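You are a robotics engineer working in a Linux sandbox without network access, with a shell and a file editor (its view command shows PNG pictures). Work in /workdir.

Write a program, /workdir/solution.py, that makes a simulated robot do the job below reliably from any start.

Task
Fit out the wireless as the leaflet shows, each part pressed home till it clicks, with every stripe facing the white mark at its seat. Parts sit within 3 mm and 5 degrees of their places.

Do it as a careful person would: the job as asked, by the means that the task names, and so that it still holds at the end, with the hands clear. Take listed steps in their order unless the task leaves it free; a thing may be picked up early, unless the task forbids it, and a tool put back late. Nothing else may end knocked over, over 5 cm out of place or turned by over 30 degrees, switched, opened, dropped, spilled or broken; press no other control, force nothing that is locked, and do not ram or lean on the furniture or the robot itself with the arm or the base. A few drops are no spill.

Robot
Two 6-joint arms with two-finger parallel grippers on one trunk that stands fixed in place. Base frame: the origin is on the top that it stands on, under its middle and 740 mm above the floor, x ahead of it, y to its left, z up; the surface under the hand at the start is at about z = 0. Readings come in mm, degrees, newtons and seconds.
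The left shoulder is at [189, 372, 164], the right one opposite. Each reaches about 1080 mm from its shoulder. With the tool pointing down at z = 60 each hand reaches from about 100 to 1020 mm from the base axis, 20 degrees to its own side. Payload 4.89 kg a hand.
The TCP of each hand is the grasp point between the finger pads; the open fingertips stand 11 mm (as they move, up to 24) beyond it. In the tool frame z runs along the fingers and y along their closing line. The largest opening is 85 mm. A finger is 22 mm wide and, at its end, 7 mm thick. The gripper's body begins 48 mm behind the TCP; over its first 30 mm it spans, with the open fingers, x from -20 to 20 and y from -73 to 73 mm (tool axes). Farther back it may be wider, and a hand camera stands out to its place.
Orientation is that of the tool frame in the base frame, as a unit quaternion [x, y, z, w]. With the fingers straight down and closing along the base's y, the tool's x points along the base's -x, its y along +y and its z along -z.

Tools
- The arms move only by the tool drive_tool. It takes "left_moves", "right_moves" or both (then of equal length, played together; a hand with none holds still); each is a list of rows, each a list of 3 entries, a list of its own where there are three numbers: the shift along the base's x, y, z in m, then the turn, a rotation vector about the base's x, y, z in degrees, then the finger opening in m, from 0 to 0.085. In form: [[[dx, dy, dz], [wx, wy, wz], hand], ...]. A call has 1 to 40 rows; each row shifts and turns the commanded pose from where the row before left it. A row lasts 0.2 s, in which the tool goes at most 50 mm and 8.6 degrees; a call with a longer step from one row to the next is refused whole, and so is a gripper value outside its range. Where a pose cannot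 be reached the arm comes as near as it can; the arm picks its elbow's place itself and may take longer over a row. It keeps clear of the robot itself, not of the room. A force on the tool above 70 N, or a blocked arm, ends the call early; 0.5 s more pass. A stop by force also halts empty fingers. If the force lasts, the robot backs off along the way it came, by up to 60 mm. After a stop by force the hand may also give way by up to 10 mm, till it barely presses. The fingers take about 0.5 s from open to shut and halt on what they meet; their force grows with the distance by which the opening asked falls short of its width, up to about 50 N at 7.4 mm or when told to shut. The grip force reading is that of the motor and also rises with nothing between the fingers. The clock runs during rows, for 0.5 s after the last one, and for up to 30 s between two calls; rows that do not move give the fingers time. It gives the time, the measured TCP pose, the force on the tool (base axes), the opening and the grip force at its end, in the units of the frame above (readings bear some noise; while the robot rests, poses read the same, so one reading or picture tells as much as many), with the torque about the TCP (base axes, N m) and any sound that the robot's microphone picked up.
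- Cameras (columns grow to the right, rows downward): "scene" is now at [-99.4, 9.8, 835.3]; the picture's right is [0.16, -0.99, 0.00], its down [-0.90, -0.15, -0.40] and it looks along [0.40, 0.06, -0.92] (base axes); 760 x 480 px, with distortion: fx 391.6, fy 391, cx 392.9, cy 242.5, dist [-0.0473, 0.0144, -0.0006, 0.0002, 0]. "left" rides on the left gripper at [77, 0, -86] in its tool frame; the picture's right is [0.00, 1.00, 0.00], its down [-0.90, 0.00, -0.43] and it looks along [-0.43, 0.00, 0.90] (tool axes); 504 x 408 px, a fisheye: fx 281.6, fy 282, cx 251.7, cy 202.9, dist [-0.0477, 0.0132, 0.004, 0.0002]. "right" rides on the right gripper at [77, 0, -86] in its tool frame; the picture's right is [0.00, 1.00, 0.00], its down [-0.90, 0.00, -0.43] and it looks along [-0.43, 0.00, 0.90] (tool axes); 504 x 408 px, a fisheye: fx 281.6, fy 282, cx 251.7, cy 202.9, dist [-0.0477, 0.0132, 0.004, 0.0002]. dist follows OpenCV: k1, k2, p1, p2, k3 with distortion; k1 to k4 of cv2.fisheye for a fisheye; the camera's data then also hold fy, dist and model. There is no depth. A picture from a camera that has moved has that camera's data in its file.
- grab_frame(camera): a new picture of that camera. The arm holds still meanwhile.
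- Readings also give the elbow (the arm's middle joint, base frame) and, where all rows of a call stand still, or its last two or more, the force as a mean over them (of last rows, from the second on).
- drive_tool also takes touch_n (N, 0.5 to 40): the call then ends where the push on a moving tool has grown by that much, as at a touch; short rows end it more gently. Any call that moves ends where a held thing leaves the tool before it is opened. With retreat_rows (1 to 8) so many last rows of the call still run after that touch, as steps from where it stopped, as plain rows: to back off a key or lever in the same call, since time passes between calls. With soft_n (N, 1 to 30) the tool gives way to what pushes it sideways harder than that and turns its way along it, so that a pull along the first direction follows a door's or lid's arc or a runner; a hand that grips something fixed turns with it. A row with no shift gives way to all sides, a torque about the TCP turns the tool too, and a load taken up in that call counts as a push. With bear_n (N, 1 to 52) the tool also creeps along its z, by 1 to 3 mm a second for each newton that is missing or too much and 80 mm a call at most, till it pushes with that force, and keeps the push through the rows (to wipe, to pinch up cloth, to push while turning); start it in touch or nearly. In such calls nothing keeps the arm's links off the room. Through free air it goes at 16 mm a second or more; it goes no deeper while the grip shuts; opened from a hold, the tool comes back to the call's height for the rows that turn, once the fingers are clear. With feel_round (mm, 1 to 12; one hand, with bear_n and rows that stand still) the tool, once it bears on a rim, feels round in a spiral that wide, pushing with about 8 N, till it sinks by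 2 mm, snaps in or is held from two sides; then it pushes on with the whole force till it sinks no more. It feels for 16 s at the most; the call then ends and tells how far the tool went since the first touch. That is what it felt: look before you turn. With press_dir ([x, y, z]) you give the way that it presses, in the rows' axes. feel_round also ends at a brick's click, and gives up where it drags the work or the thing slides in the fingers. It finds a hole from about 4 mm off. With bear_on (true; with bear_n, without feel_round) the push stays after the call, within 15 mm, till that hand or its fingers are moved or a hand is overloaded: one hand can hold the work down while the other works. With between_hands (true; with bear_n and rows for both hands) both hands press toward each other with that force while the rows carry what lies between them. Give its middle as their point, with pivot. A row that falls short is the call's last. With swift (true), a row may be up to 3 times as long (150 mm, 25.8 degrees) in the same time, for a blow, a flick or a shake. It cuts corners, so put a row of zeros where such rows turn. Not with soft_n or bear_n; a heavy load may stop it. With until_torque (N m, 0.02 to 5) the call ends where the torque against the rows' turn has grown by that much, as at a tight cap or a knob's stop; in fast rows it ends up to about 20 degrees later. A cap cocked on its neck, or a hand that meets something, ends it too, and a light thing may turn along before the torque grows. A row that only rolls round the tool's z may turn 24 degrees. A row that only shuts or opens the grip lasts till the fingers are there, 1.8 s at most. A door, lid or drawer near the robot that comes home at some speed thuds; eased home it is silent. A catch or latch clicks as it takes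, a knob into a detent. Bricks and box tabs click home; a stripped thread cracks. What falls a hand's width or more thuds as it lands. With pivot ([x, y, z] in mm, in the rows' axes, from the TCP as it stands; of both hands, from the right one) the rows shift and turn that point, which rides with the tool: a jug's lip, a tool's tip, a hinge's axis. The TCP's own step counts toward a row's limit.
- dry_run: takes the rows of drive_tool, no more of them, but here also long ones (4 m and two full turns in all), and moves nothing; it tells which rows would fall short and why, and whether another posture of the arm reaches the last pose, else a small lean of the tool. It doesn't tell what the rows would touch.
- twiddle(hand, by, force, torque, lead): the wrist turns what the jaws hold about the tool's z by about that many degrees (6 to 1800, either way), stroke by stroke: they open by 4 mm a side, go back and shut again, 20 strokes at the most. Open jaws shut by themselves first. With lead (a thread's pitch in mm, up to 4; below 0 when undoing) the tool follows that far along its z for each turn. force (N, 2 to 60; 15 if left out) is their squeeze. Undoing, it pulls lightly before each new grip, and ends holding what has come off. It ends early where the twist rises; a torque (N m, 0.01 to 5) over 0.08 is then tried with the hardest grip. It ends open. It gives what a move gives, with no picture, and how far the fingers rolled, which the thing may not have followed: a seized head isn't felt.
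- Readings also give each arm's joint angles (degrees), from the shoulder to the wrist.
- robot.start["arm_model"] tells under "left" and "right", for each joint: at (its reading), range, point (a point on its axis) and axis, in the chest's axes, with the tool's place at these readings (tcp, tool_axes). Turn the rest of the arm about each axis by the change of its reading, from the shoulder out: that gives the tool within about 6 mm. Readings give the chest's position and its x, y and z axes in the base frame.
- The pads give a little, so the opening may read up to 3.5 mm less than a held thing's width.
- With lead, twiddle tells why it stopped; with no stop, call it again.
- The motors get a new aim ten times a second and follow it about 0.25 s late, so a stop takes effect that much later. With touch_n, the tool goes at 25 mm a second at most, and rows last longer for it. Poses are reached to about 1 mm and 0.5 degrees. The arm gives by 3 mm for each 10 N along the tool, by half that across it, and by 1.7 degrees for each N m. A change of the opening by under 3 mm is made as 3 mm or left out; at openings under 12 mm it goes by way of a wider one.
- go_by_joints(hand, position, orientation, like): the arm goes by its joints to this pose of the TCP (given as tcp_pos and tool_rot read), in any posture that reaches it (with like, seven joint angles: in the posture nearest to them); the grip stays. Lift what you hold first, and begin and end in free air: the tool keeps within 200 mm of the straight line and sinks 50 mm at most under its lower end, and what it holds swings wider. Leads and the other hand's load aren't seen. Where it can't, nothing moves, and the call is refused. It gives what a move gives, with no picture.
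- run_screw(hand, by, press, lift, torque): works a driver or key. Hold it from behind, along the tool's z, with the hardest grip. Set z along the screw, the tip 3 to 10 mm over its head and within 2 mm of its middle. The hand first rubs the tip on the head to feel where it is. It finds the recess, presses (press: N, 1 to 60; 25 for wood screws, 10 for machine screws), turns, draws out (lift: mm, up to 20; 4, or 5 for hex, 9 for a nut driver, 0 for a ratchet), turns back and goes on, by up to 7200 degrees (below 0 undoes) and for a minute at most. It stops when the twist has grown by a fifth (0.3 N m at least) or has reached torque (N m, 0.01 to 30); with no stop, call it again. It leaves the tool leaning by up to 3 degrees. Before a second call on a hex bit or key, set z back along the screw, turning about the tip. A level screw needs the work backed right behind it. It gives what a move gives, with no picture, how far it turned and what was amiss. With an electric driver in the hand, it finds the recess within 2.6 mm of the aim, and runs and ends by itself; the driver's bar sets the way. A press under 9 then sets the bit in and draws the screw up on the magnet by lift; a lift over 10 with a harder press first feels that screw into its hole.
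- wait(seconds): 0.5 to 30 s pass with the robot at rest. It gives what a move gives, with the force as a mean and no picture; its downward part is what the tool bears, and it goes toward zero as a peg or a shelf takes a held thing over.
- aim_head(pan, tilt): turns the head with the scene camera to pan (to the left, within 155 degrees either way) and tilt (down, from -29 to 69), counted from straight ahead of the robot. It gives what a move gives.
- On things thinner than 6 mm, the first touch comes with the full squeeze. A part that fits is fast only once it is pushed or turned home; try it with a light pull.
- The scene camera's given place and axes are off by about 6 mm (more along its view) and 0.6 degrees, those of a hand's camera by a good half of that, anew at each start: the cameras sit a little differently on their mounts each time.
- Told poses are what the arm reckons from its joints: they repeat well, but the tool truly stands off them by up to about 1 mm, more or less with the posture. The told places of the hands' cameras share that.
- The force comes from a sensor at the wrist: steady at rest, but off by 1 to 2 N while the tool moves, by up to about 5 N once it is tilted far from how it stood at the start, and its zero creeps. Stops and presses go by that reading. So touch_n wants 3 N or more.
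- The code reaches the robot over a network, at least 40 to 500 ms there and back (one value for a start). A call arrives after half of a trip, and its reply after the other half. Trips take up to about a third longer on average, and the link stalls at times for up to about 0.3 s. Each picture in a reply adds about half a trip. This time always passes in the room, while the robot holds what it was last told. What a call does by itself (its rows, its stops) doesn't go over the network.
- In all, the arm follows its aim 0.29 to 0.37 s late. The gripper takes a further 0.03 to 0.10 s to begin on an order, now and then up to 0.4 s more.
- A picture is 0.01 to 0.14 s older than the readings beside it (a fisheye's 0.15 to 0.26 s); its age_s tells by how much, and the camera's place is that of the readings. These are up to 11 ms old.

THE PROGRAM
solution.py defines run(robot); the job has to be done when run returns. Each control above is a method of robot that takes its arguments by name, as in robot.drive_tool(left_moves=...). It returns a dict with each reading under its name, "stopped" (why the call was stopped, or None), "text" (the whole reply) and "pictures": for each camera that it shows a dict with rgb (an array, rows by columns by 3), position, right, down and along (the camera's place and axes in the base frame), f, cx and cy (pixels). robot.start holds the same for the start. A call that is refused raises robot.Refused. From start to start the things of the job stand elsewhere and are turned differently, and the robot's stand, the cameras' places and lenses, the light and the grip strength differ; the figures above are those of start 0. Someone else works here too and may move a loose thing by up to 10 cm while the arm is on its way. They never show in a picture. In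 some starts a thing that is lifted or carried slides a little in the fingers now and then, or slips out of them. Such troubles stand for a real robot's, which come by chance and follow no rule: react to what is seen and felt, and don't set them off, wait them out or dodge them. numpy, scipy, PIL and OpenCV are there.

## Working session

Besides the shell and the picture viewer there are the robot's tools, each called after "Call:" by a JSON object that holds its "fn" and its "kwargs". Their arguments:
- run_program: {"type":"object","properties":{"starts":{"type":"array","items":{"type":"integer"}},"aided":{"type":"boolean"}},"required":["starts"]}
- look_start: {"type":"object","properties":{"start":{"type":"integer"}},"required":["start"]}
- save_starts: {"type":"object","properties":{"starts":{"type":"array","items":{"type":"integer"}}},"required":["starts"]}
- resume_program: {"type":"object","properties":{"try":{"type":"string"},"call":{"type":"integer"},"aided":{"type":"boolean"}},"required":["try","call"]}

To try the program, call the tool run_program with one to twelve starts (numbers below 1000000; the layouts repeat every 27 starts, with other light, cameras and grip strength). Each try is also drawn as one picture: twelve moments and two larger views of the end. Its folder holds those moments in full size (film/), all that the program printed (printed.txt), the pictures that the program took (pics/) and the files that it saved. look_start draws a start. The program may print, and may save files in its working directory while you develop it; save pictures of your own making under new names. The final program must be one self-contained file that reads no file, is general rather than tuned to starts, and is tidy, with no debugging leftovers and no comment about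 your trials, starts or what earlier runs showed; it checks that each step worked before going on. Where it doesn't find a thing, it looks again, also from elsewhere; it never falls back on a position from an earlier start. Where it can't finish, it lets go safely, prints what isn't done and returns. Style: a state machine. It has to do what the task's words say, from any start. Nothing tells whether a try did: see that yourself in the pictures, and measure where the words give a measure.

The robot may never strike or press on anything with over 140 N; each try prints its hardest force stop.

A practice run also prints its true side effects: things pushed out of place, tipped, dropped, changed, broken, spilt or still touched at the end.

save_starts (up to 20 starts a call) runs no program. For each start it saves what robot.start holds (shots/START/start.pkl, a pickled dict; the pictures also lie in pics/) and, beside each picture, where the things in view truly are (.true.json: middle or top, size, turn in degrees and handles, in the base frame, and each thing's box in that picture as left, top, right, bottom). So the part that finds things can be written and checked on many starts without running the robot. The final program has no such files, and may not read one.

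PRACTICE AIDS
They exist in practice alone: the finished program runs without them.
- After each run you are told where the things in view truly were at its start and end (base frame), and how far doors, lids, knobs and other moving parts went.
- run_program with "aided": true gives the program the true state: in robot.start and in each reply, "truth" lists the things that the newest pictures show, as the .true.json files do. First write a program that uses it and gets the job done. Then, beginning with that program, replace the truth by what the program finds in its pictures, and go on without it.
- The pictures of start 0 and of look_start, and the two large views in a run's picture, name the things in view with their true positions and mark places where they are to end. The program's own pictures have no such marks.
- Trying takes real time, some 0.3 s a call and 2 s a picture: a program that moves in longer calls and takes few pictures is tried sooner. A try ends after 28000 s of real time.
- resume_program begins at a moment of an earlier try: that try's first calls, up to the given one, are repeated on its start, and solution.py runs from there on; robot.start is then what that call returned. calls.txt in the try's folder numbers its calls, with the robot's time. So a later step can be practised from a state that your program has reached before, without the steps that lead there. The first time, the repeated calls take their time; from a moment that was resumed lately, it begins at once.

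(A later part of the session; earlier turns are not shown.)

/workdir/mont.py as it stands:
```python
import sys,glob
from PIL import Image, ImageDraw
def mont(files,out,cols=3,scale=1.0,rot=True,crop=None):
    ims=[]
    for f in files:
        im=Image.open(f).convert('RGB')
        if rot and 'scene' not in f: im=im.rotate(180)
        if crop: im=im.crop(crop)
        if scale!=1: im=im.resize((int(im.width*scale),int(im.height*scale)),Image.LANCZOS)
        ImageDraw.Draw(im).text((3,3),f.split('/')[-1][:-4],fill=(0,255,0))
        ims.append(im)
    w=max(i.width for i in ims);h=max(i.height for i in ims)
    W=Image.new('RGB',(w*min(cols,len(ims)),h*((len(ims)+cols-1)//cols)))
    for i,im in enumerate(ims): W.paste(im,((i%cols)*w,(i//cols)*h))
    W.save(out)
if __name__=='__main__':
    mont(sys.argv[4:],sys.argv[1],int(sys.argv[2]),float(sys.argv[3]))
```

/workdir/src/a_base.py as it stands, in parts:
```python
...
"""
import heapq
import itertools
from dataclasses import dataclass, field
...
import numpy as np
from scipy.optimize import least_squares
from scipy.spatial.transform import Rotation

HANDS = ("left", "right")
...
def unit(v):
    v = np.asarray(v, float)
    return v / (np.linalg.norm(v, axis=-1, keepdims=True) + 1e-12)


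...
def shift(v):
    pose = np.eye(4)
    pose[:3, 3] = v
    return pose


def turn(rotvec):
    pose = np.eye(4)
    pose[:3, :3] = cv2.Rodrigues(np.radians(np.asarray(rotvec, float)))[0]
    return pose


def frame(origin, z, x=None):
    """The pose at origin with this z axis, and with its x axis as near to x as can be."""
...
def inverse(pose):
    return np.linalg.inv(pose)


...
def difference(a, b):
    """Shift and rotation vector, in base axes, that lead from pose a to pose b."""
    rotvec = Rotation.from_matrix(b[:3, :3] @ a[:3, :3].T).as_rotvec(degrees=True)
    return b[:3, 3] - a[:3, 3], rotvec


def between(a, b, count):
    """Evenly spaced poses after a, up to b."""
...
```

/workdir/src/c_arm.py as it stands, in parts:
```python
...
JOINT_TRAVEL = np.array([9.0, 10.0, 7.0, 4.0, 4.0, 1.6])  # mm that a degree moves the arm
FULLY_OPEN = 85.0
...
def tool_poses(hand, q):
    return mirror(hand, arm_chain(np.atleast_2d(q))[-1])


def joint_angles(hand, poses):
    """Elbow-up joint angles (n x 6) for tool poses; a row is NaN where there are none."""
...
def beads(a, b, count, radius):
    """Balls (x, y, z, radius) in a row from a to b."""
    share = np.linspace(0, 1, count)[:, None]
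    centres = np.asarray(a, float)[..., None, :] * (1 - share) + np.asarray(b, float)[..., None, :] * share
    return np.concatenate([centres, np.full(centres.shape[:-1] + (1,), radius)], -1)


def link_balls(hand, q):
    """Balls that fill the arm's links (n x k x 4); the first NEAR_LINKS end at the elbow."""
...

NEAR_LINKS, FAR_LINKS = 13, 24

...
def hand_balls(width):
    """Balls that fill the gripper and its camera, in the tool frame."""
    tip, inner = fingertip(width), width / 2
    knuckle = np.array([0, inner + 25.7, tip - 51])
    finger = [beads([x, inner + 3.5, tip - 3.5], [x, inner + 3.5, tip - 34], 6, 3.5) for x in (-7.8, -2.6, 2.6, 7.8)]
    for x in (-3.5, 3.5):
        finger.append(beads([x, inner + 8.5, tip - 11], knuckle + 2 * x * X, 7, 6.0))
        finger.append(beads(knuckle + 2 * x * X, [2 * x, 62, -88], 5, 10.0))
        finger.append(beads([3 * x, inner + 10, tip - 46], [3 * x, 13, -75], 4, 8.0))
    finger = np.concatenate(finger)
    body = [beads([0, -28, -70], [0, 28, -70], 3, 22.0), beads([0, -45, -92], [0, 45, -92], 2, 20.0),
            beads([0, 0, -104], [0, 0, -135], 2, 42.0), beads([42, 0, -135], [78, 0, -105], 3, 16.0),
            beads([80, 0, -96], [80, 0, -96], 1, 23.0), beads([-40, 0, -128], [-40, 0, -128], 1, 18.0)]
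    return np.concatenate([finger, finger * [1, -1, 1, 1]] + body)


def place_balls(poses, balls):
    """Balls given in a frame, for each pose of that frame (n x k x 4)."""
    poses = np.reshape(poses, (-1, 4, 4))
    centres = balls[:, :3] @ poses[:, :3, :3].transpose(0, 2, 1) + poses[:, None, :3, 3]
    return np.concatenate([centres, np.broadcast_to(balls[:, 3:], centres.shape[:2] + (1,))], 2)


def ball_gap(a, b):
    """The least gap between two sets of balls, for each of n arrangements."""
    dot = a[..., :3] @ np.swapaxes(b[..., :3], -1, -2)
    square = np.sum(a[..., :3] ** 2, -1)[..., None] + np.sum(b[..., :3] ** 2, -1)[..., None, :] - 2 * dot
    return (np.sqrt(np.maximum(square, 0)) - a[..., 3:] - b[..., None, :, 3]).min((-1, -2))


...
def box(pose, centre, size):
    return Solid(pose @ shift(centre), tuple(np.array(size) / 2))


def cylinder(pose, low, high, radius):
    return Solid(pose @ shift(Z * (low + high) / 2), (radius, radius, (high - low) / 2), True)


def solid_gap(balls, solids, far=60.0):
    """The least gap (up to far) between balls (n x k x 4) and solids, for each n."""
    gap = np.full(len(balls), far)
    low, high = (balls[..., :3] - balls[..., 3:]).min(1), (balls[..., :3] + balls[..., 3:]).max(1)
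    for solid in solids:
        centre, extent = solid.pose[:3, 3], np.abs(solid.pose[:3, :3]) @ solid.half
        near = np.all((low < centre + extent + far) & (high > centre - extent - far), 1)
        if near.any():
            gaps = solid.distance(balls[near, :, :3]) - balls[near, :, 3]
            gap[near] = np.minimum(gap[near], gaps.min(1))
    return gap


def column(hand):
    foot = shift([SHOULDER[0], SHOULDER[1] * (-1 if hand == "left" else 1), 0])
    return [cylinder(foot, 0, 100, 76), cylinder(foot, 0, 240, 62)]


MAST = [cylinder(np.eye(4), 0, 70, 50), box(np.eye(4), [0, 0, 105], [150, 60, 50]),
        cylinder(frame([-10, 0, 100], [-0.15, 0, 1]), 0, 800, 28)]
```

View /workdir/v/a.png

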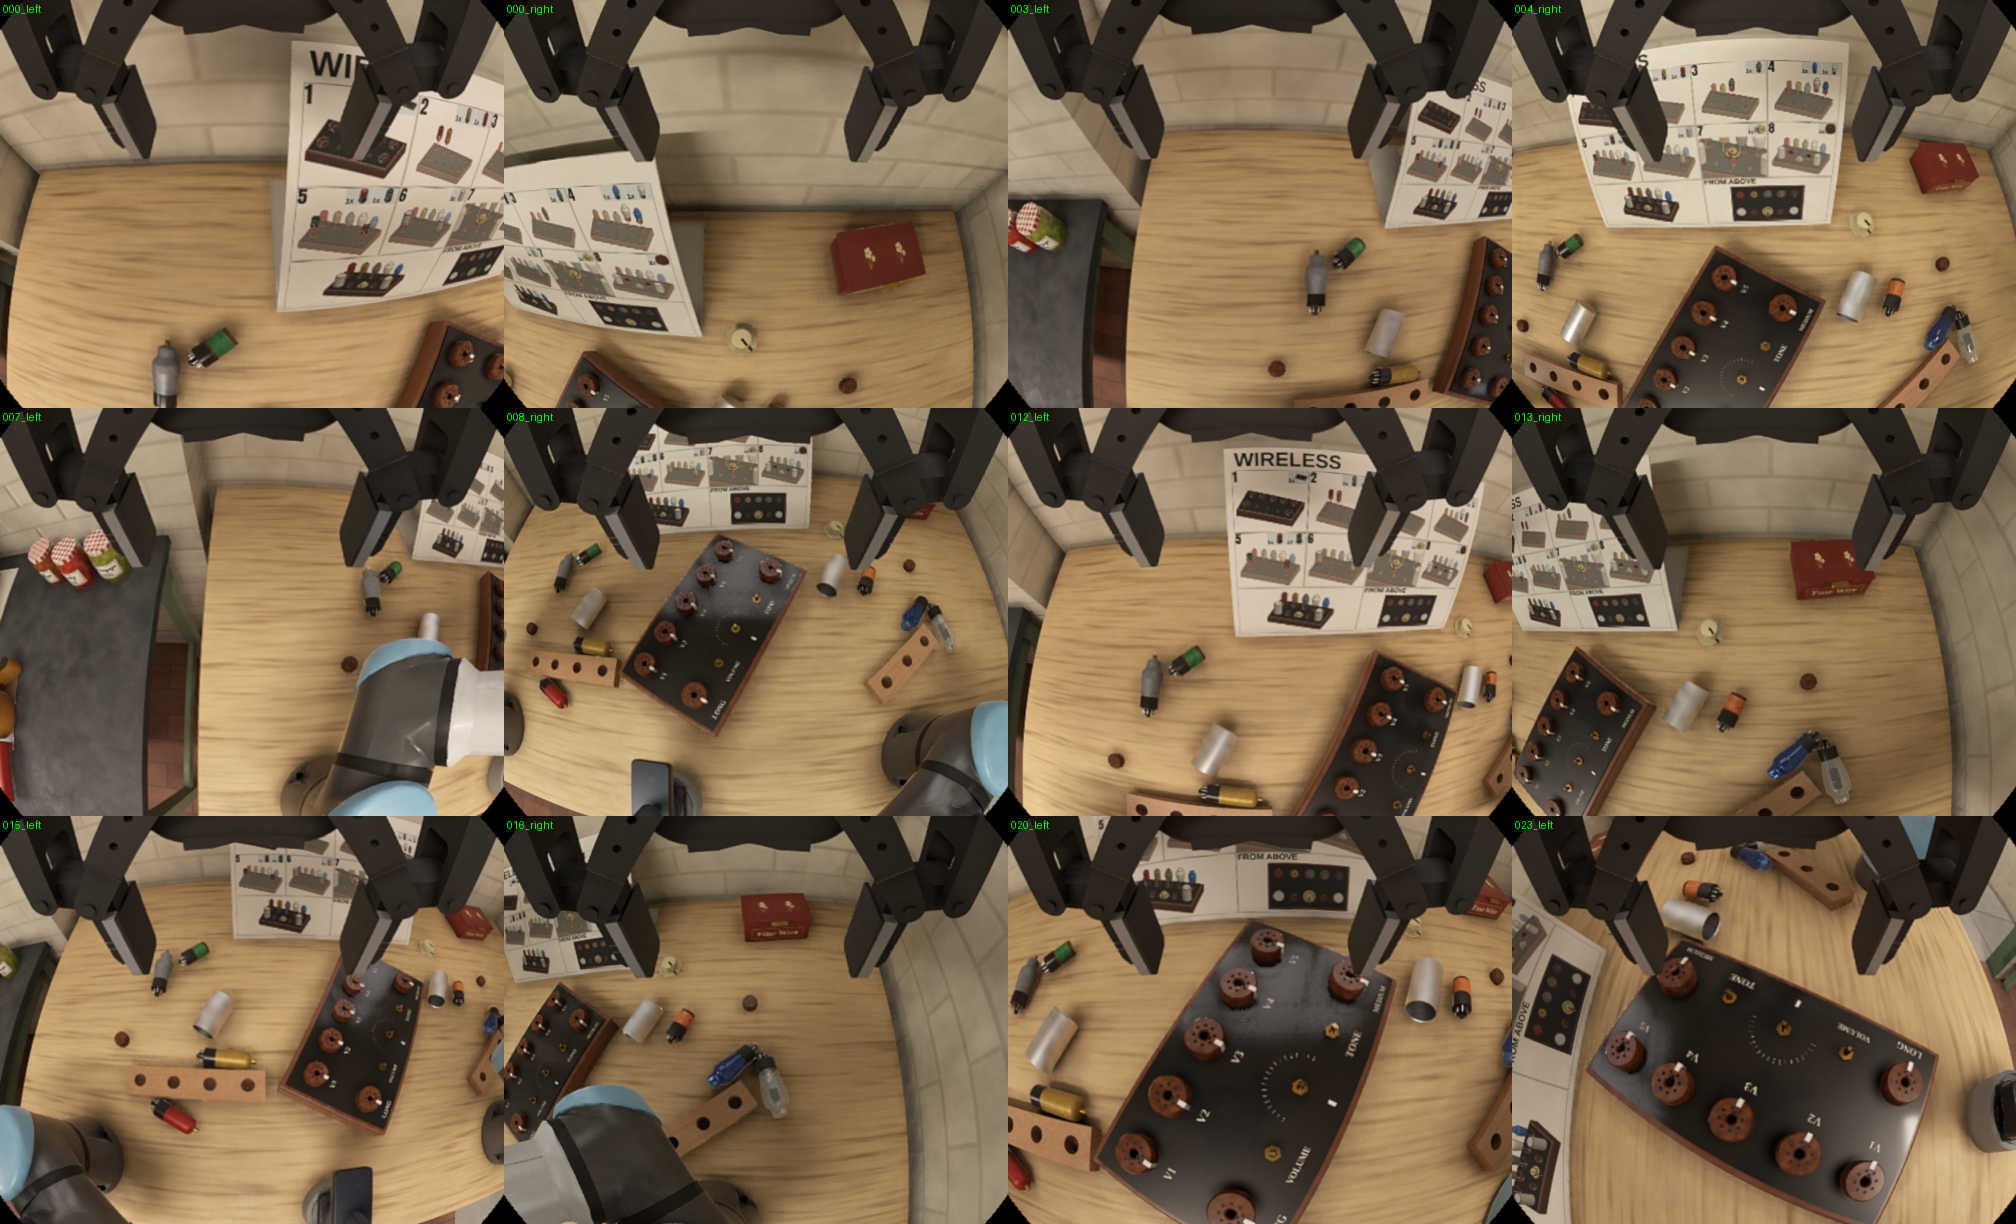

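```bash
cd /workdir && python3 mont.py v/a.png 4 1 $(ls runs/005_start9/pics/*.png | grep -v scene | sed -n '4,15p')
```

```text
(no output)
```

View /workdir/v/a.png

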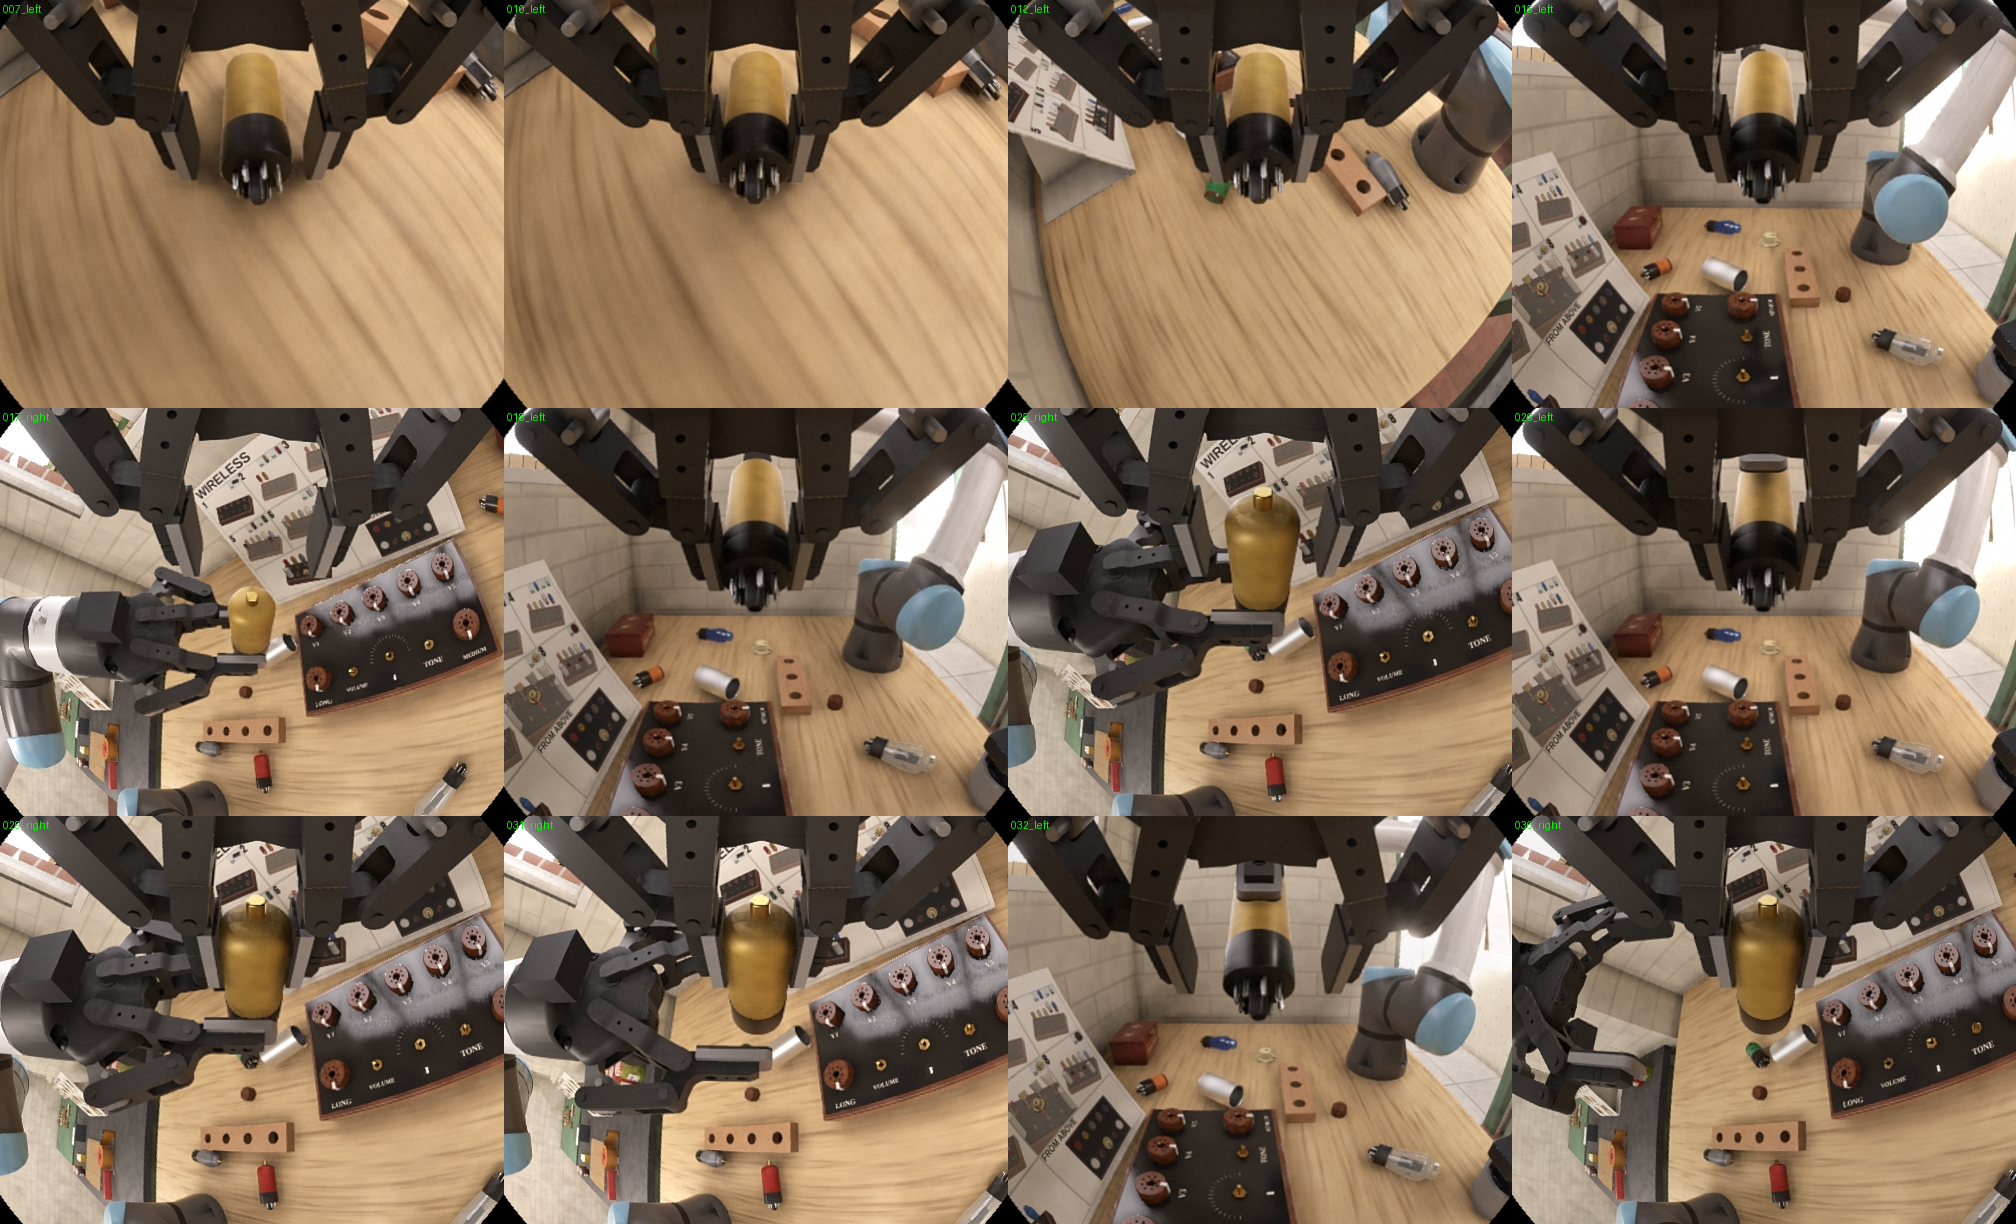

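```bash
cd /workdir && cat > dev/an_dry2.py <<'EOF'
import sys,pickle,re
exec(open('src/a_base.py').read()+open('src/c_arm.py').read())
d=pickle.load(open('runs/010_start8/dry.pkl','rb'))
hb=hand_balls(50)
OK=[];BAD=[];S=[]
for hand,p0,R,dd,text,j in d:
    P=np.tile(np.eye(4),(31,1,1)); P[:,:3,:3]=R; P[:,:3,3]=p0+np.arange(31)[:,None]/30*dd
    q=joint_angles(hand,P)
    m=re.search(r'row (\d+)',text); first=int(m.group(1))-1 if m else 31
    ok=~np.isnan(q[:,0]); qq=np.nan_to_num(q)
    L=link_balls(hand,qq); H=place_balls(P,hb); A=np.concatenate([L,H],1)
    g=np.stack([solid_gap(H,column(hand),200),solid_gap(L[:,FAR_LINKS:],column(hand),200),ball_gap(H,L[:,:NEAR_LINKS]),ball_gap(L[:,FAR_LINKS+3:],L[:,:NEAR_LINKS-3])],1)
    for i in range(max(0,first-2),min(first,31)):
        if ok[i]: OK.append(A[i]); S.append((0,*g[i]))
    if "robot's body" in text and first<31 and ok[first]:
        if g[first].min()>30: BAD.append(A[first])
        S.append((1,*g[first],solid_gap(A[first:first+1],MAST,200)[0]))
OK=np.array(OK);BAD=np.array(BAD); print(len(OK),len(BAD))
print('fail w/o mast', sorted([tuple(np.round(s[1:5]).astype(int).tolist()) for s in S if s[0] and s[5]>20],key=min)[-14:])
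print('ok', sorted([tuple(np.round(s[1:5]).astype(int).tolist()) for s in S if not s[0]],key=min)[:14])
res=[]
for x0 in range(-90,20,10):
  for x1 in range(-200,60,20):
    M=[cylinder(frame([x0,0,0],[x1-x0,0,800]),0,800,1)]
    a=solid_gap(OK,M,200); b=solid_gap(BAD,M,200)
    for r in range(10,90,3): res.append(((a<r).sum()+2*(b>r).sum(),x0,x1,r,(a<r).sum(),(b>r).sum(),b.max().round()))
for r in sorted(res)[:8]: print(r)
EOF
python3 dev/an_dry2.py; python3 -c "
import pickle
l=pickle.load(open('runs/009_start1/log.pkl','rb'))
print({k:v for k,v in l[0][2].items() if k!='rgb'}); print(l[0][1].keys()); print(l[0][1]['left_tool_rot'],l[0][1]['left_tcp_pos'])
import numpy as np
for i in range(27):
    s=pickle.load(open(f'shots/{i}/start.pkl','rb')); print(i,np.round(s['pictures']['scene']['position']).astype(int), s.get('head pan, tilt'), np.round(s['left_tcp_pos']),np.round(s['right_tcp_pos']))
"
```

```text
565 67
fail w/o mast [(69, 123, 17, 107), (28, 17, 37, 44), (75, 57, 18, 57), (59, 100, 19, 91), (71, 49, 19, 62), (20, 71, 19, 86), (74, 105, 20, 77), (67, 113, 21, 108), (59, 123, 22, 119), (74, 60, 22, 67), (78, 127, 23, 109), (73, 122, 24, 110), (79, 73, 24, 71), (67, 27, 51, 43)]
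ok [(0, 63, 33, 72), (28, 55, 6, 65), (23, 61, 7, 79), (14, 81, 7, 64), (7, 66, 30, 84), (8, 70, 43, 82), (9, 67, 31, 70), (39, 76, 12, 79), (27, 78, 12, 67), (28, 64, 13, 70), (25, 68, 14, 86), (15, 83, 14, 77), (103, 131, 15, 98), (16, 77, 41, 96)]
(np.int64(31), 10, -180, 25, np.int64(9), np.int64(11), np.int64(43))
(np.int64(32), 10, -180, 22, np.int64(0), np.int64(16), np.int64(43))
(np.int64(34), 0, -160, 25, np.int64(10), np.int64(12), np.int64(49))
(np.int64(35), 10, -200, 28, np.int64(9), np.int64(13), np.int64(44))
(np.int64(36), 10, -200, 31, np.int64(22), np.int64(7), np.int64(44))
(np.int64(37), 0, -180, 28, np.int64(9), np.int64(14), np.int64(50))
(np.int64(37), 0, -180, 31, np.int64(21), np.int64(8), np.int64(50))
(np.int64(38), 10, -180, 28, np.int64(26), np.int64(6), np.int64(43))
{'position': array([353.3, 399.4, 455.9]), 'right': array([-3.6e-03,  1.0e+00,  5.0e-04]), 'down': array([0.9026, 0.003 , 0.4304]), 'along': array([ 0.4304,  0.002 , -0.9026]), 'f': 281.6, 'cx': 251.7, 'cy': 202.9, 'fy': 282.0, 'dist': array([-0.0477,  0.0132,  0.004 ,  0.0002]), 'model': 'fisheye', 'age_s': 0.244}
dict_keys(['stopped', 'time', 'left_tcp_pos', 'left_tool_rot', 'left_wrist_force', 'left_mean force', 'left_torque', 'left_width', 'left_grasp_force', 'left_joint angles', 'left_elbow', 'right_tcp_pos', 'right_tool_rot', 'right_wrist_force', 'right_mean force', 'right_torque', 'right_width', 'right_grasp_force', 'right_joint angles', 'right_elbow', "left joints allow a turn about the tool's z of", "right joints allow a turn about the tool's z of", 'chest position', 'chest axes', 'truth'])
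[-0.001, 1.0, 0.0, 0.0] [430.0, 399.5, 369.7]
0 [-99  10 835] [9.2, 66.3] [333. 770. 304.] [474.  24. 292.]
1 [  64   70 1090] None [575. 204. 281.] [ 623. -328.  358.]
2 [-550 1358 1173] None [468. 420. 316.] [475.  -0. 284.]
3 [  31 -297 1132] None [473. -44. 303.] [ 507. -606.  330.]
4 [  52 1084  502] None [500. 633. 278.] [384.  56. 294.]
5 [  32 -104 1150] None [569. 454. 336.] [ 513. -282.  272.]
6 [-66 733 557] None [384. -60. 342.] [ 305. -758.  367.]
7 [ -39  -89 1199] None [384. -56. 345.] [ 392. -473.  270.]
8 [  -2   50 1164] None [516. 308. 276.] [ 531. -180.  353.]
9 [  55  -84 1180] None [542. 146. 261.] [ 499. -255.  280.]
10 [ -76    7 1090] None [670. 403. 281.] [ 538. -160.  359.]
11 [  22  -46 1203] None [471. -59. 262.] [ 440. -453.  264.]
12 [-95   0 838] [-0.4, 63.8] [516. 220. 269.] [ 636. -229.  299.]
13 [ 14 418 986] None [517. 217. 355.] [ 652. -300.  260.]
14 [-92   7 842] [6.0, 60.6] [245. 916. 311.] [474.  19. 317.]
15 [ -40 -105 1197] None [561. -16. 343.] [ 443. -425.  305.]
16 [ -20 -167 1233] None [474.  16. 267.] [ 344. -742.  289.]
17 [  12    9 1152] None [554.  91. 304.] [ 461. -319.  340.]
18 [  19 -132 1185] None [541. 149. 265.] [ 489. -275.  347.]
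19 [  65 -186 1152] None [673. 303. 266.] [ 514. -298.  329.]
20 [  27 -253 1140] None [474. -39. 285.] [ 480. -568.  331.]
21 [  34 -153 1138] None [544. 135. 315.] [ 599. -351.  296.]
22 [  74  114 1147] None [500. 254. 335.] [ 532. -180.  300.]
23 [ 106  -40 1087] None [607. 305. 267.] [ 529. -185.  342.]
24 [  21 -214 1117] None [625. 155. 284.] [ 588. -403.  289.]
25 [ -30 -213 1131] None [643. 400. 306.] [ 538. -161.  268.]
26 [ -35   68 1104] None [475. -17. 265.] [ 371. -509.  328.]
```

```bash
cd /workdir && python3 - <<'EOF'
s=open('src/c_arm.py').read()
s=s.replace('''        finger.append(beads([x, inner + 8.5, tip - 11], knuckle + 2 * x * X, 7, 6.0))
''','''        finger.append(beads([x, inner + 8, tip - 11], [x, inner + 8, tip - 32], 4, 5.6))
        finger.append(beads([x, inner + 13, tip - 39], knuckle + 2 * x * X, 3, 6.5))
''')
s=s.replace('''MAST = [cylinder(np.eye(4), 0, 70, 50), box(np.eye(4), [0, 0, 105], [150, 60, 50]),
        cylinder(frame([-10, 0, 100], [-0.15, 0, 1]), 0, 800, 28)]
''','''MAST = [cylinder(np.eye(4), 0, 30, 40), cylinder(frame([10, 0, 0], [-0.23, 0, 1]), 0, 880, 25)]
''')
s=s.replace('''def ball_gap(a, b):
    """The least gap between two sets of balls, for each of n arrangements."""
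    dot = a[..., :3] @ np.swapaxes(b[..., :3], -1, -2)
    square = np.sum(a[..., :3] ** 2, -1)[..., None] + np.sum(b[..., :3] ** 2, -1)[..., None, :] - 2 * dot
    return (np.sqrt(np.maximum(square, 0)) - a[..., 3:] - b[..., None, :, 3]).min((-1, -2))
''','''def bounds(balls):
    return (balls[..., :3] - balls[..., 3:]).min(-2), (balls[..., :3] + balls[..., 3:]).max(-2)


def near_balls(balls, others, far):
    """Those of the balls (n x k x 4) that come near the others in any of the n arrangements."""
    low, high = bounds(others)
    reach = balls[..., 3:] + far
    near = (balls[..., :3] > low[:, None] - reach) & (balls[..., :3] < high[:, None] + reach)
    return balls[:, near.all(2).any(0)]


def ball_gap(a, b, far=60.0):
    """The least gap (up to far) between two sets of balls (n x k x 4; n may be 1), for each n."""
    count = max(len(a), len(b))
    a, b = near_balls(a, b, far), near_balls(b, a, far)
    gap = np.full(count, far)
    if a.size and b.size:
        a, b = (np.broadcast_to(c.astype(np.float32), (count,) + c.shape[1:]) for c in (a, b))
        for i in range(0, count, 64):
            p, q = a[i:i + 64], b[i:i + 64]
            square = (np.sum(p[..., :3] ** 2, 2)[..., None] + np.sum(q[..., :3] ** 2, 2)[:, None]
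                      - 2 * p[..., :3] @ q[..., :3].transpose(0, 2, 1))
            gap[i:i + 64] = (np.sqrt(np.abs(square)) - p[..., 3:] - q[:, None, :, 3]).min((1, 2))
    return np.minimum(gap, far)
''')
s=s.replace('''    low, high = (balls[..., :3] - balls[..., 3:]).min(1), (balls[..., :3] + balls[..., 3:]).max(1)
    for solid''','''    low, high = bounds(balls)
    for solid''')
open('src/c_arm.py','w').write(s)
EOF
cat > src/d_camera.py <<'EOF'


# ---------------------------------------------------------------- cameras

def picture_pose(picture):
    return frame(picture["position"], picture["along"], picture["right"])


class Camera:
    """The fisheye on a hand. Its true seat is the told one times a correction."""

    CLEAR_SIGHT = unit([0.0, -0.25, 1.0])  # the middle of what the fingers leave free

    def __init__(self, picture, tool):
        self.focal = np.array([picture["f"], picture["fy"]])
        self.centre = np.array([picture["cx"], picture["cy"]])
        self.dist = np.array(picture["dist"], float)
        self.shape = picture["rgb"].shape[:2]
        self.mount = inverse(tool) @ picture_pose(picture)
        self.correction = np.eye(4)

    def stretch(self, angle):
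        k, t = self.dist, angle * angle
        return 1 + t * (k[0] + t * (k[1] + t * (k[2] + t * k[3])))

    def pixels(self, local):
        across = np.hypot(local[..., 0], local[..., 1]) + 1e-9
        angle = np.minimum(np.arctan2(across, local[..., 2]), 1.7)
        return local[..., :2] * (angle * self.stretch(angle) / across)[..., None] * self.focal + self.centre

    def sees(self, pixels, border=3):
        """Whether the pixels lie in the picture, short of its black corners."""
        inside = np.all((pixels > border) & (pixels < np.array(self.shape[::-1]) - 1 - border), -1)
        return inside & (np.linalg.norm(pixels - self.centre, axis=-1) < 290 - border)

    def aims(self, target, distances, sights, yaws):
        """Tool poses that have the target in clear sight, along each of the lines of sight."""
        eye = self.mount[:3, 3]
        sight = frame(eye, self.mount[:3, :3] @ self.CLEAR_SIGHT, X)
        return np.array([frame(target - distance * unit(line), line) @ turn(Z * yaw) @ inverse(sight)
                         for distance in distances for line in sights for yaw in yaws])


class View:
    """A picture, with the distance at which the robot blocks the sight at each pixel."""

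    def __init__(self, camera, picture, robot_balls):
        self.camera, self.rgb, self.told = camera, picture["rgb"], picture_pose(picture)
        self.tool = self.told @ inverse(camera.mount)
        self.balls = robot_balls
        self.blocked = self.shadow(robot_balls)

    @property
    def pose(self):
        return self.told @ self.camera.correction

    @property
    def eye(self):
        return self.pose[:3, 3]

    def project(self, points):
        pose = self.pose
        return self.camera.pixels((points - pose[:3, 3]) @ pose[:3, :3])

    def shadow(self, balls):
        depth = np.full(self.camera.shape, 5000, np.uint16)
        offset = balls[:, :3] - self.eye
        distance, pixels = np.linalg.norm(offset, axis=1), self.project(balls[:, :3])
        for i in np.argsort(balls[:, 3] - distance):
            if distance[i] > balls[i, 3] + 10 and offset[i] @ self.pose[:3, 2] > 0:
                size = self.camera.focal[0] * np.arcsin((balls[i, 3] + 1.5) / distance[i]) * 1.05 + 1
                cv2.circle(depth, pixels[i].round().astype(int).tolist(), int(size), int(distance[i]), -1)
        return depth

    def shows(self, points, pixels=None):
        """Whether the points are in the picture and not behind the robot."""
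        pixels = self.project(points) if pixels is None else pixels
        blocked = lookup(self.blocked, pixels, cv2.INTER_NEAREST)
        return self.camera.sees(pixels) & (blocked > np.linalg.norm(points - self.eye, axis=-1))


def lookup(image, pixels, how=cv2.INTER_LINEAR):
    """The image's values at pixels of any shape."""
    rows = np.asarray(pixels, np.float32).reshape(-1, pixels.shape[-2], 2)
    values = cv2.remap(image, rows, None, how, borderMode=cv2.BORDER_REPLICATE)
    return values.reshape(pixels.shape[:-1] + image.shape[2:])
EOF
cat > src/e_motion.py <<'EOF'


# ---------------------------------------------------------------- moving

class Trouble(Exception):
    """A step did not work out."""


NO_BALLS = np.zeros((0, 4))
TRANSIT_GAP = 25.0
PARKED = np.array([[j1, j2, j3, j2 + j3, 90.0, 0.0] for j1 in range(-60, 81, 20)
                   for j2 in (-25, -10, 5, 20) for j3 in (50, 70, 90, 105) if j2 + j3 < 95])


class Arm:
    """What is known of one arm: its readings, the opening it was told and what it holds."""

    def __init__(self, hand, start):
        self.hand, self.other = hand, None
        self.read(start)
        self.opening, self.load = FULLY_OPEN, NO_BALLS
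        self.camera = Camera(start["pictures"][hand], self.pose)

    def read(self, reply):
        self.pose = shift(reply[self.hand + "_tcp_pos"])
        self.pose[:3, :3] = Rotation.from_quat(reply[self.hand + "_tool_rot"]).as_matrix()
        self.q = np.delete(np.array(reply[self.hand + "_joint angles"], float), 2)
        self.width = float(np.clip(reply[self.hand + "_width"], 0, FULLY_OPEN))
        self.force = np.array(reply[self.hand + "_wrist_force"], float)

    def tool_balls(self):
        return np.concatenate([hand_balls(self.width), self.load])

    def balls(self, q=None, tool=None):
        """The links and the hand with its load, as they stand or at each row of q."""
        poses = self.pose if q is None else tool_poses(self.hand, q)
        tool = place_balls(poses, self.tool_balls() if tool is None else tool)
        return np.concatenate([link_balls(self.hand, self.q if q is None else q), tool], 1)

    def spare_room(self, balls, solids):
        """Room beyond the margins that the links need to all else, and the hand to the robot's body."""
        links, tool = balls[:, :ALL_LINKS], balls[:, ALL_LINKS:]
        own = column(self.hand)
        return np.min([solid_gap(links[:, 3:], solids) - 15,
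                       ball_gap(tool, links[:, :NEAR_LINKS]) - 25,
                       ball_gap(links[:, FAR_LINKS + 3:], links[:, :NEAR_LINKS - 3]) - 25,
                       solid_gap(links[:, FAR_LINKS:], own) - 28, solid_gap(tool, own) - 21,
                       solid_gap(balls, column(self.other.hand) + MAST) - 20], 0)

    def travel_cost(self, q):
        return np.linalg.norm((q - self.q) * JOINT_TRAVEL, axis=-1)


def joint_line(a, b, step):
    count = max(1, int(np.ceil(np.linalg.norm((b - a) * JOINT_TRAVEL) / step)))
    return a + np.arange(1, count + 1)[:, None] / count * (b - a)


def pose_line(a, b, step=45.0):
    move, rotvec = difference(a, b)
    return between(a, b, max(1, int(np.ceil(max(np.linalg.norm(move) / step, np.linalg.norm(rotvec) / 8)))))


def as_rows(start, poses):
    """Steps (shift, turn) that lead through the poses, each as long as a row may be."""
    steps, last = [], start
    for pose, following in zip(poses, list(poses[1:]) + [None]):
        if following is not None:
            move, rotvec = difference(last, following)
            if np.linalg.norm(move) < 45 and np.linalg.norm(rotvec) < 8:
                continue
        for part in pose_line(last, pose):
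            steps.append(difference(last, part))
            last = part
    return steps


class Body:
    """The two arms: reads them, plans their ways past the things on the bench, and drives them."""

    def __init__(self, robot, bench):
        self.robot, self.bench = robot, bench
        self.left, self.right = self.arms = [Arm(hand, robot.start) for hand in HANDS]
        self.left.other, self.right.other = self.right, self.left
        self.rng = np.random.default_rng(0)
        self.stopped, self.heard = None, ""

    def run_rows(self, arm, steps, rest=2, **options):
        """Plays the steps, then rests. Returns whether they ran to their end."""
        steps = list(steps) + [(np.zeros(3), np.zeros(3))] * rest
        rows = [[(move / 1000).tolist(), rotvec.tolist(), arm.opening / 1000] for move, rotvec in steps]
        self.heard = ""
        for first in range(0, len(rows), 40):
            reply = self.robot.drive_tool(**{arm.hand + "_moves": rows[first:first + 40]}, **options)
            for each in self.arms:
                each.read(reply)
            self.stopped = reply["stopped"]
            self.heard += str(reply.get("heard") or "")
            if self.stopped:
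                return False
        return True

    def follow(self, arm, poses, rest=2, **options):
        """Drives through the poses; anything that keeps the hand from the last is trouble."""
        if not self.run_rows(arm, as_rows(arm.pose, poses), rest, **options):
            raise Trouble(f"the {arm.hand} arm was stopped: {self.stopped}")
        move, rotvec = difference(arm.pose, poses[-1])
        if np.linalg.norm(move) > 8 or np.linalg.norm(rotvec) > 4:
            raise Trouble(f"the {arm.hand} arm fell short")

    def glide(self, arm, goal, rest=2, **options):
        self.follow(arm, pose_line(arm.pose, goal), rest, **options)

    def settle(self, arm, goal):
        """Takes out what is left of the way to a pose."""
        move, rotvec = difference(arm.pose, goal)
        if np.linalg.norm(move) > 0.4 or np.linalg.norm(rotvec) > 0.25:
            self.glide(arm, goal)

    def set_opening(self, arm, opening):
        arm.opening = float(np.clip(opening, 0, FULLY_OPEN))
        self.run_rows(arm, [], rest=3)

    def look(self, arm):
        picture = self.robot.grab_frame(camera=arm.hand)["pictures"][arm.hand]
        return View(arm.camera, picture, np.concatenate([each.balls()[0] for each in self.arms]))

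    def route(self, arm, goal, mind_other):
        """Joint angles along a free way to the goal's, or None."""
        solids, tool, other = self.bench.solids(), arm.tool_balls(), arm.other.balls()

        def gaps(q):
            balls = arm.balls(q, tool)
            return np.stack([arm.spare_room(balls, solids), solid_gap(balls[:, ALL_LINKS:], solids),
                             ball_gap(balls, other) if mind_other else np.full(len(q), 60.0)], 1)

        needed = np.minimum([0.0, TRANSIT_GAP, TRANSIT_GAP], gaps(np.array([arm.q, goal])).min(0) - 2)

        def free(q):
            return np.all(gaps(q) >= needed, 1)

        direct = joint_line(arm.q, goal, 30)
        if free(direct).all():
            return direct
        nodes = self.waypoints(arm, goal)
        nodes = np.concatenate([[arm.q, goal], nodes[free(nodes)]])
        lengths = np.linalg.norm((nodes[:, None] - nodes) * JOINT_TRAVEL, axis=2) + 60
        lengths[0, 1] = lengths[1, 0] = np.inf
        passed = set()
        for _ in range(120):
            before = dijkstra(lengths, indices=1, return_predecessors=True)[1]
            if before[0] < 0:
                break
            chain = [0]
            while chain[-1] != 1:
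                chain.append(before[chain[-1]])
            for a, b in zip(chain, chain[1:]):
                if (a, b) not in passed:
                    if not free(joint_line(nodes[a], nodes[b], 30)).all():
                        lengths[a, b] = lengths[b, a] = np.inf
                        break
                    passed.add((a, b))
            else:
                return np.concatenate([joint_line(nodes[a], nodes[b], 30) for a, b in zip(chain, chain[1:])])
        return None

    def waypoints(self, arm, goal):
        """Postures that a detour may pass: the ends and the way between them, raised and scattered."""
        shares = np.concatenate([[0, 0, 0, 1, 1, 1], self.rng.uniform(0, 1, 60)])[:, None]
        q = arm.q + shares * (goal - arm.q)
        q[6:] += self.rng.normal(0, 1, (60, 6)) * [12, 8, 8, 10, 8, 15]
        poses = tool_poses(arm.hand, q)
        poses[:, 2, 3] += np.concatenate([[50, 120, 220] * 2, self.rng.uniform(0, 220, 60)])
        q = joint_angles(arm.hand, poses)
        return q[~np.isnan(q[:, 0])]

    def go_along(self, arm, way, last, rest):
        fine = np.concatenate([joint_line(a, b, 8) for a, b in zip([arm.q, *way], way)])
        poses = tool_poses(arm.hand, fine)
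        poses[-1] = poses[-1] if last is None else last
        self.follow(arm, poses, rest)

    def make_way(self, arm, balls):
        """Parks the arm clear of the balls (n x k x 4), unless it is clear of them already."""
        balls = balls[::max(1, len(balls) // 12)][None, :, :].reshape(1, -1, 4)
        if ball_gap(arm.balls(), balls)[0] >= 40:
            return
        parked = PARKED.copy()
        parked[:, 5] = arm.q[5]
        places, solids = arm.balls(parked), self.bench.solids()
        gap = np.minimum(ball_gap(places, balls), ball_gap(places, arm.other.balls()))
        fits = (arm.spare_room(places, solids) > 0) & (solid_gap(places[:, ALL_LINKS:], solids) > TRANSIT_GAP)
        cost = np.where(fits & (gap > TRANSIT_GAP), arm.travel_cost(parked) - 30 * gap, np.inf)
        for best in np.argsort(cost)[:3]:
            way = self.route(arm, parked[best], True) if np.isfinite(cost[best]) else None
            if way is not None:
                return self.go_along(arm, way, None, 1)

    def travel(self, arm, goal, rest=2, keep_other=False, then=None):
        """Goes to a pose by a free way. The other arm makes way, also for the poses in then, unless it is kept."""
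        q = joint_angles(arm.hand, goal)[0]
        way = None if np.isnan(q[0]) else self.route(arm, q, keep_other)
        if way is not None and not keep_other:
            swept = arm.balls(way)
            later = [] if then is None else [arm.balls(joint_angles(arm.hand, then))]
            self.make_way(arm.other, np.concatenate([swept[::-1]] + later))
            gaps = ball_gap(swept, arm.other.balls())
            if gaps.min() < min(TRANSIT_GAP, gaps[0] - 2):
                way = self.route(arm, q, True) if gaps[-1] > 20 else None
        if way is None:
            raise Trouble(f"no free way for the {arm.hand} arm")
        self.go_along(arm, way, goal, rest)
EOF
python3 - <<'EOF'
s=open('/workdir/src/c_arm.py').read()
s=s.replace("NEAR_LINKS, FAR_LINKS = 13, 24","NEAR_LINKS, FAR_LINKS, ALL_LINKS = 13, 24, 41")
open('/workdir/src/c_arm.py','w').write(s)
s=open('/workdir/src/a_base.py').read()
s=s.replace("from scipy.optimize import least_squares\n","from scipy.optimize import least_squares\nfrom scipy.sparse.csgraph import dijkstra\n").replace("import heapq\n","")
open('/workdir/src/a_base.py','w').write(s)
EOF
```

```text
(no output)
```

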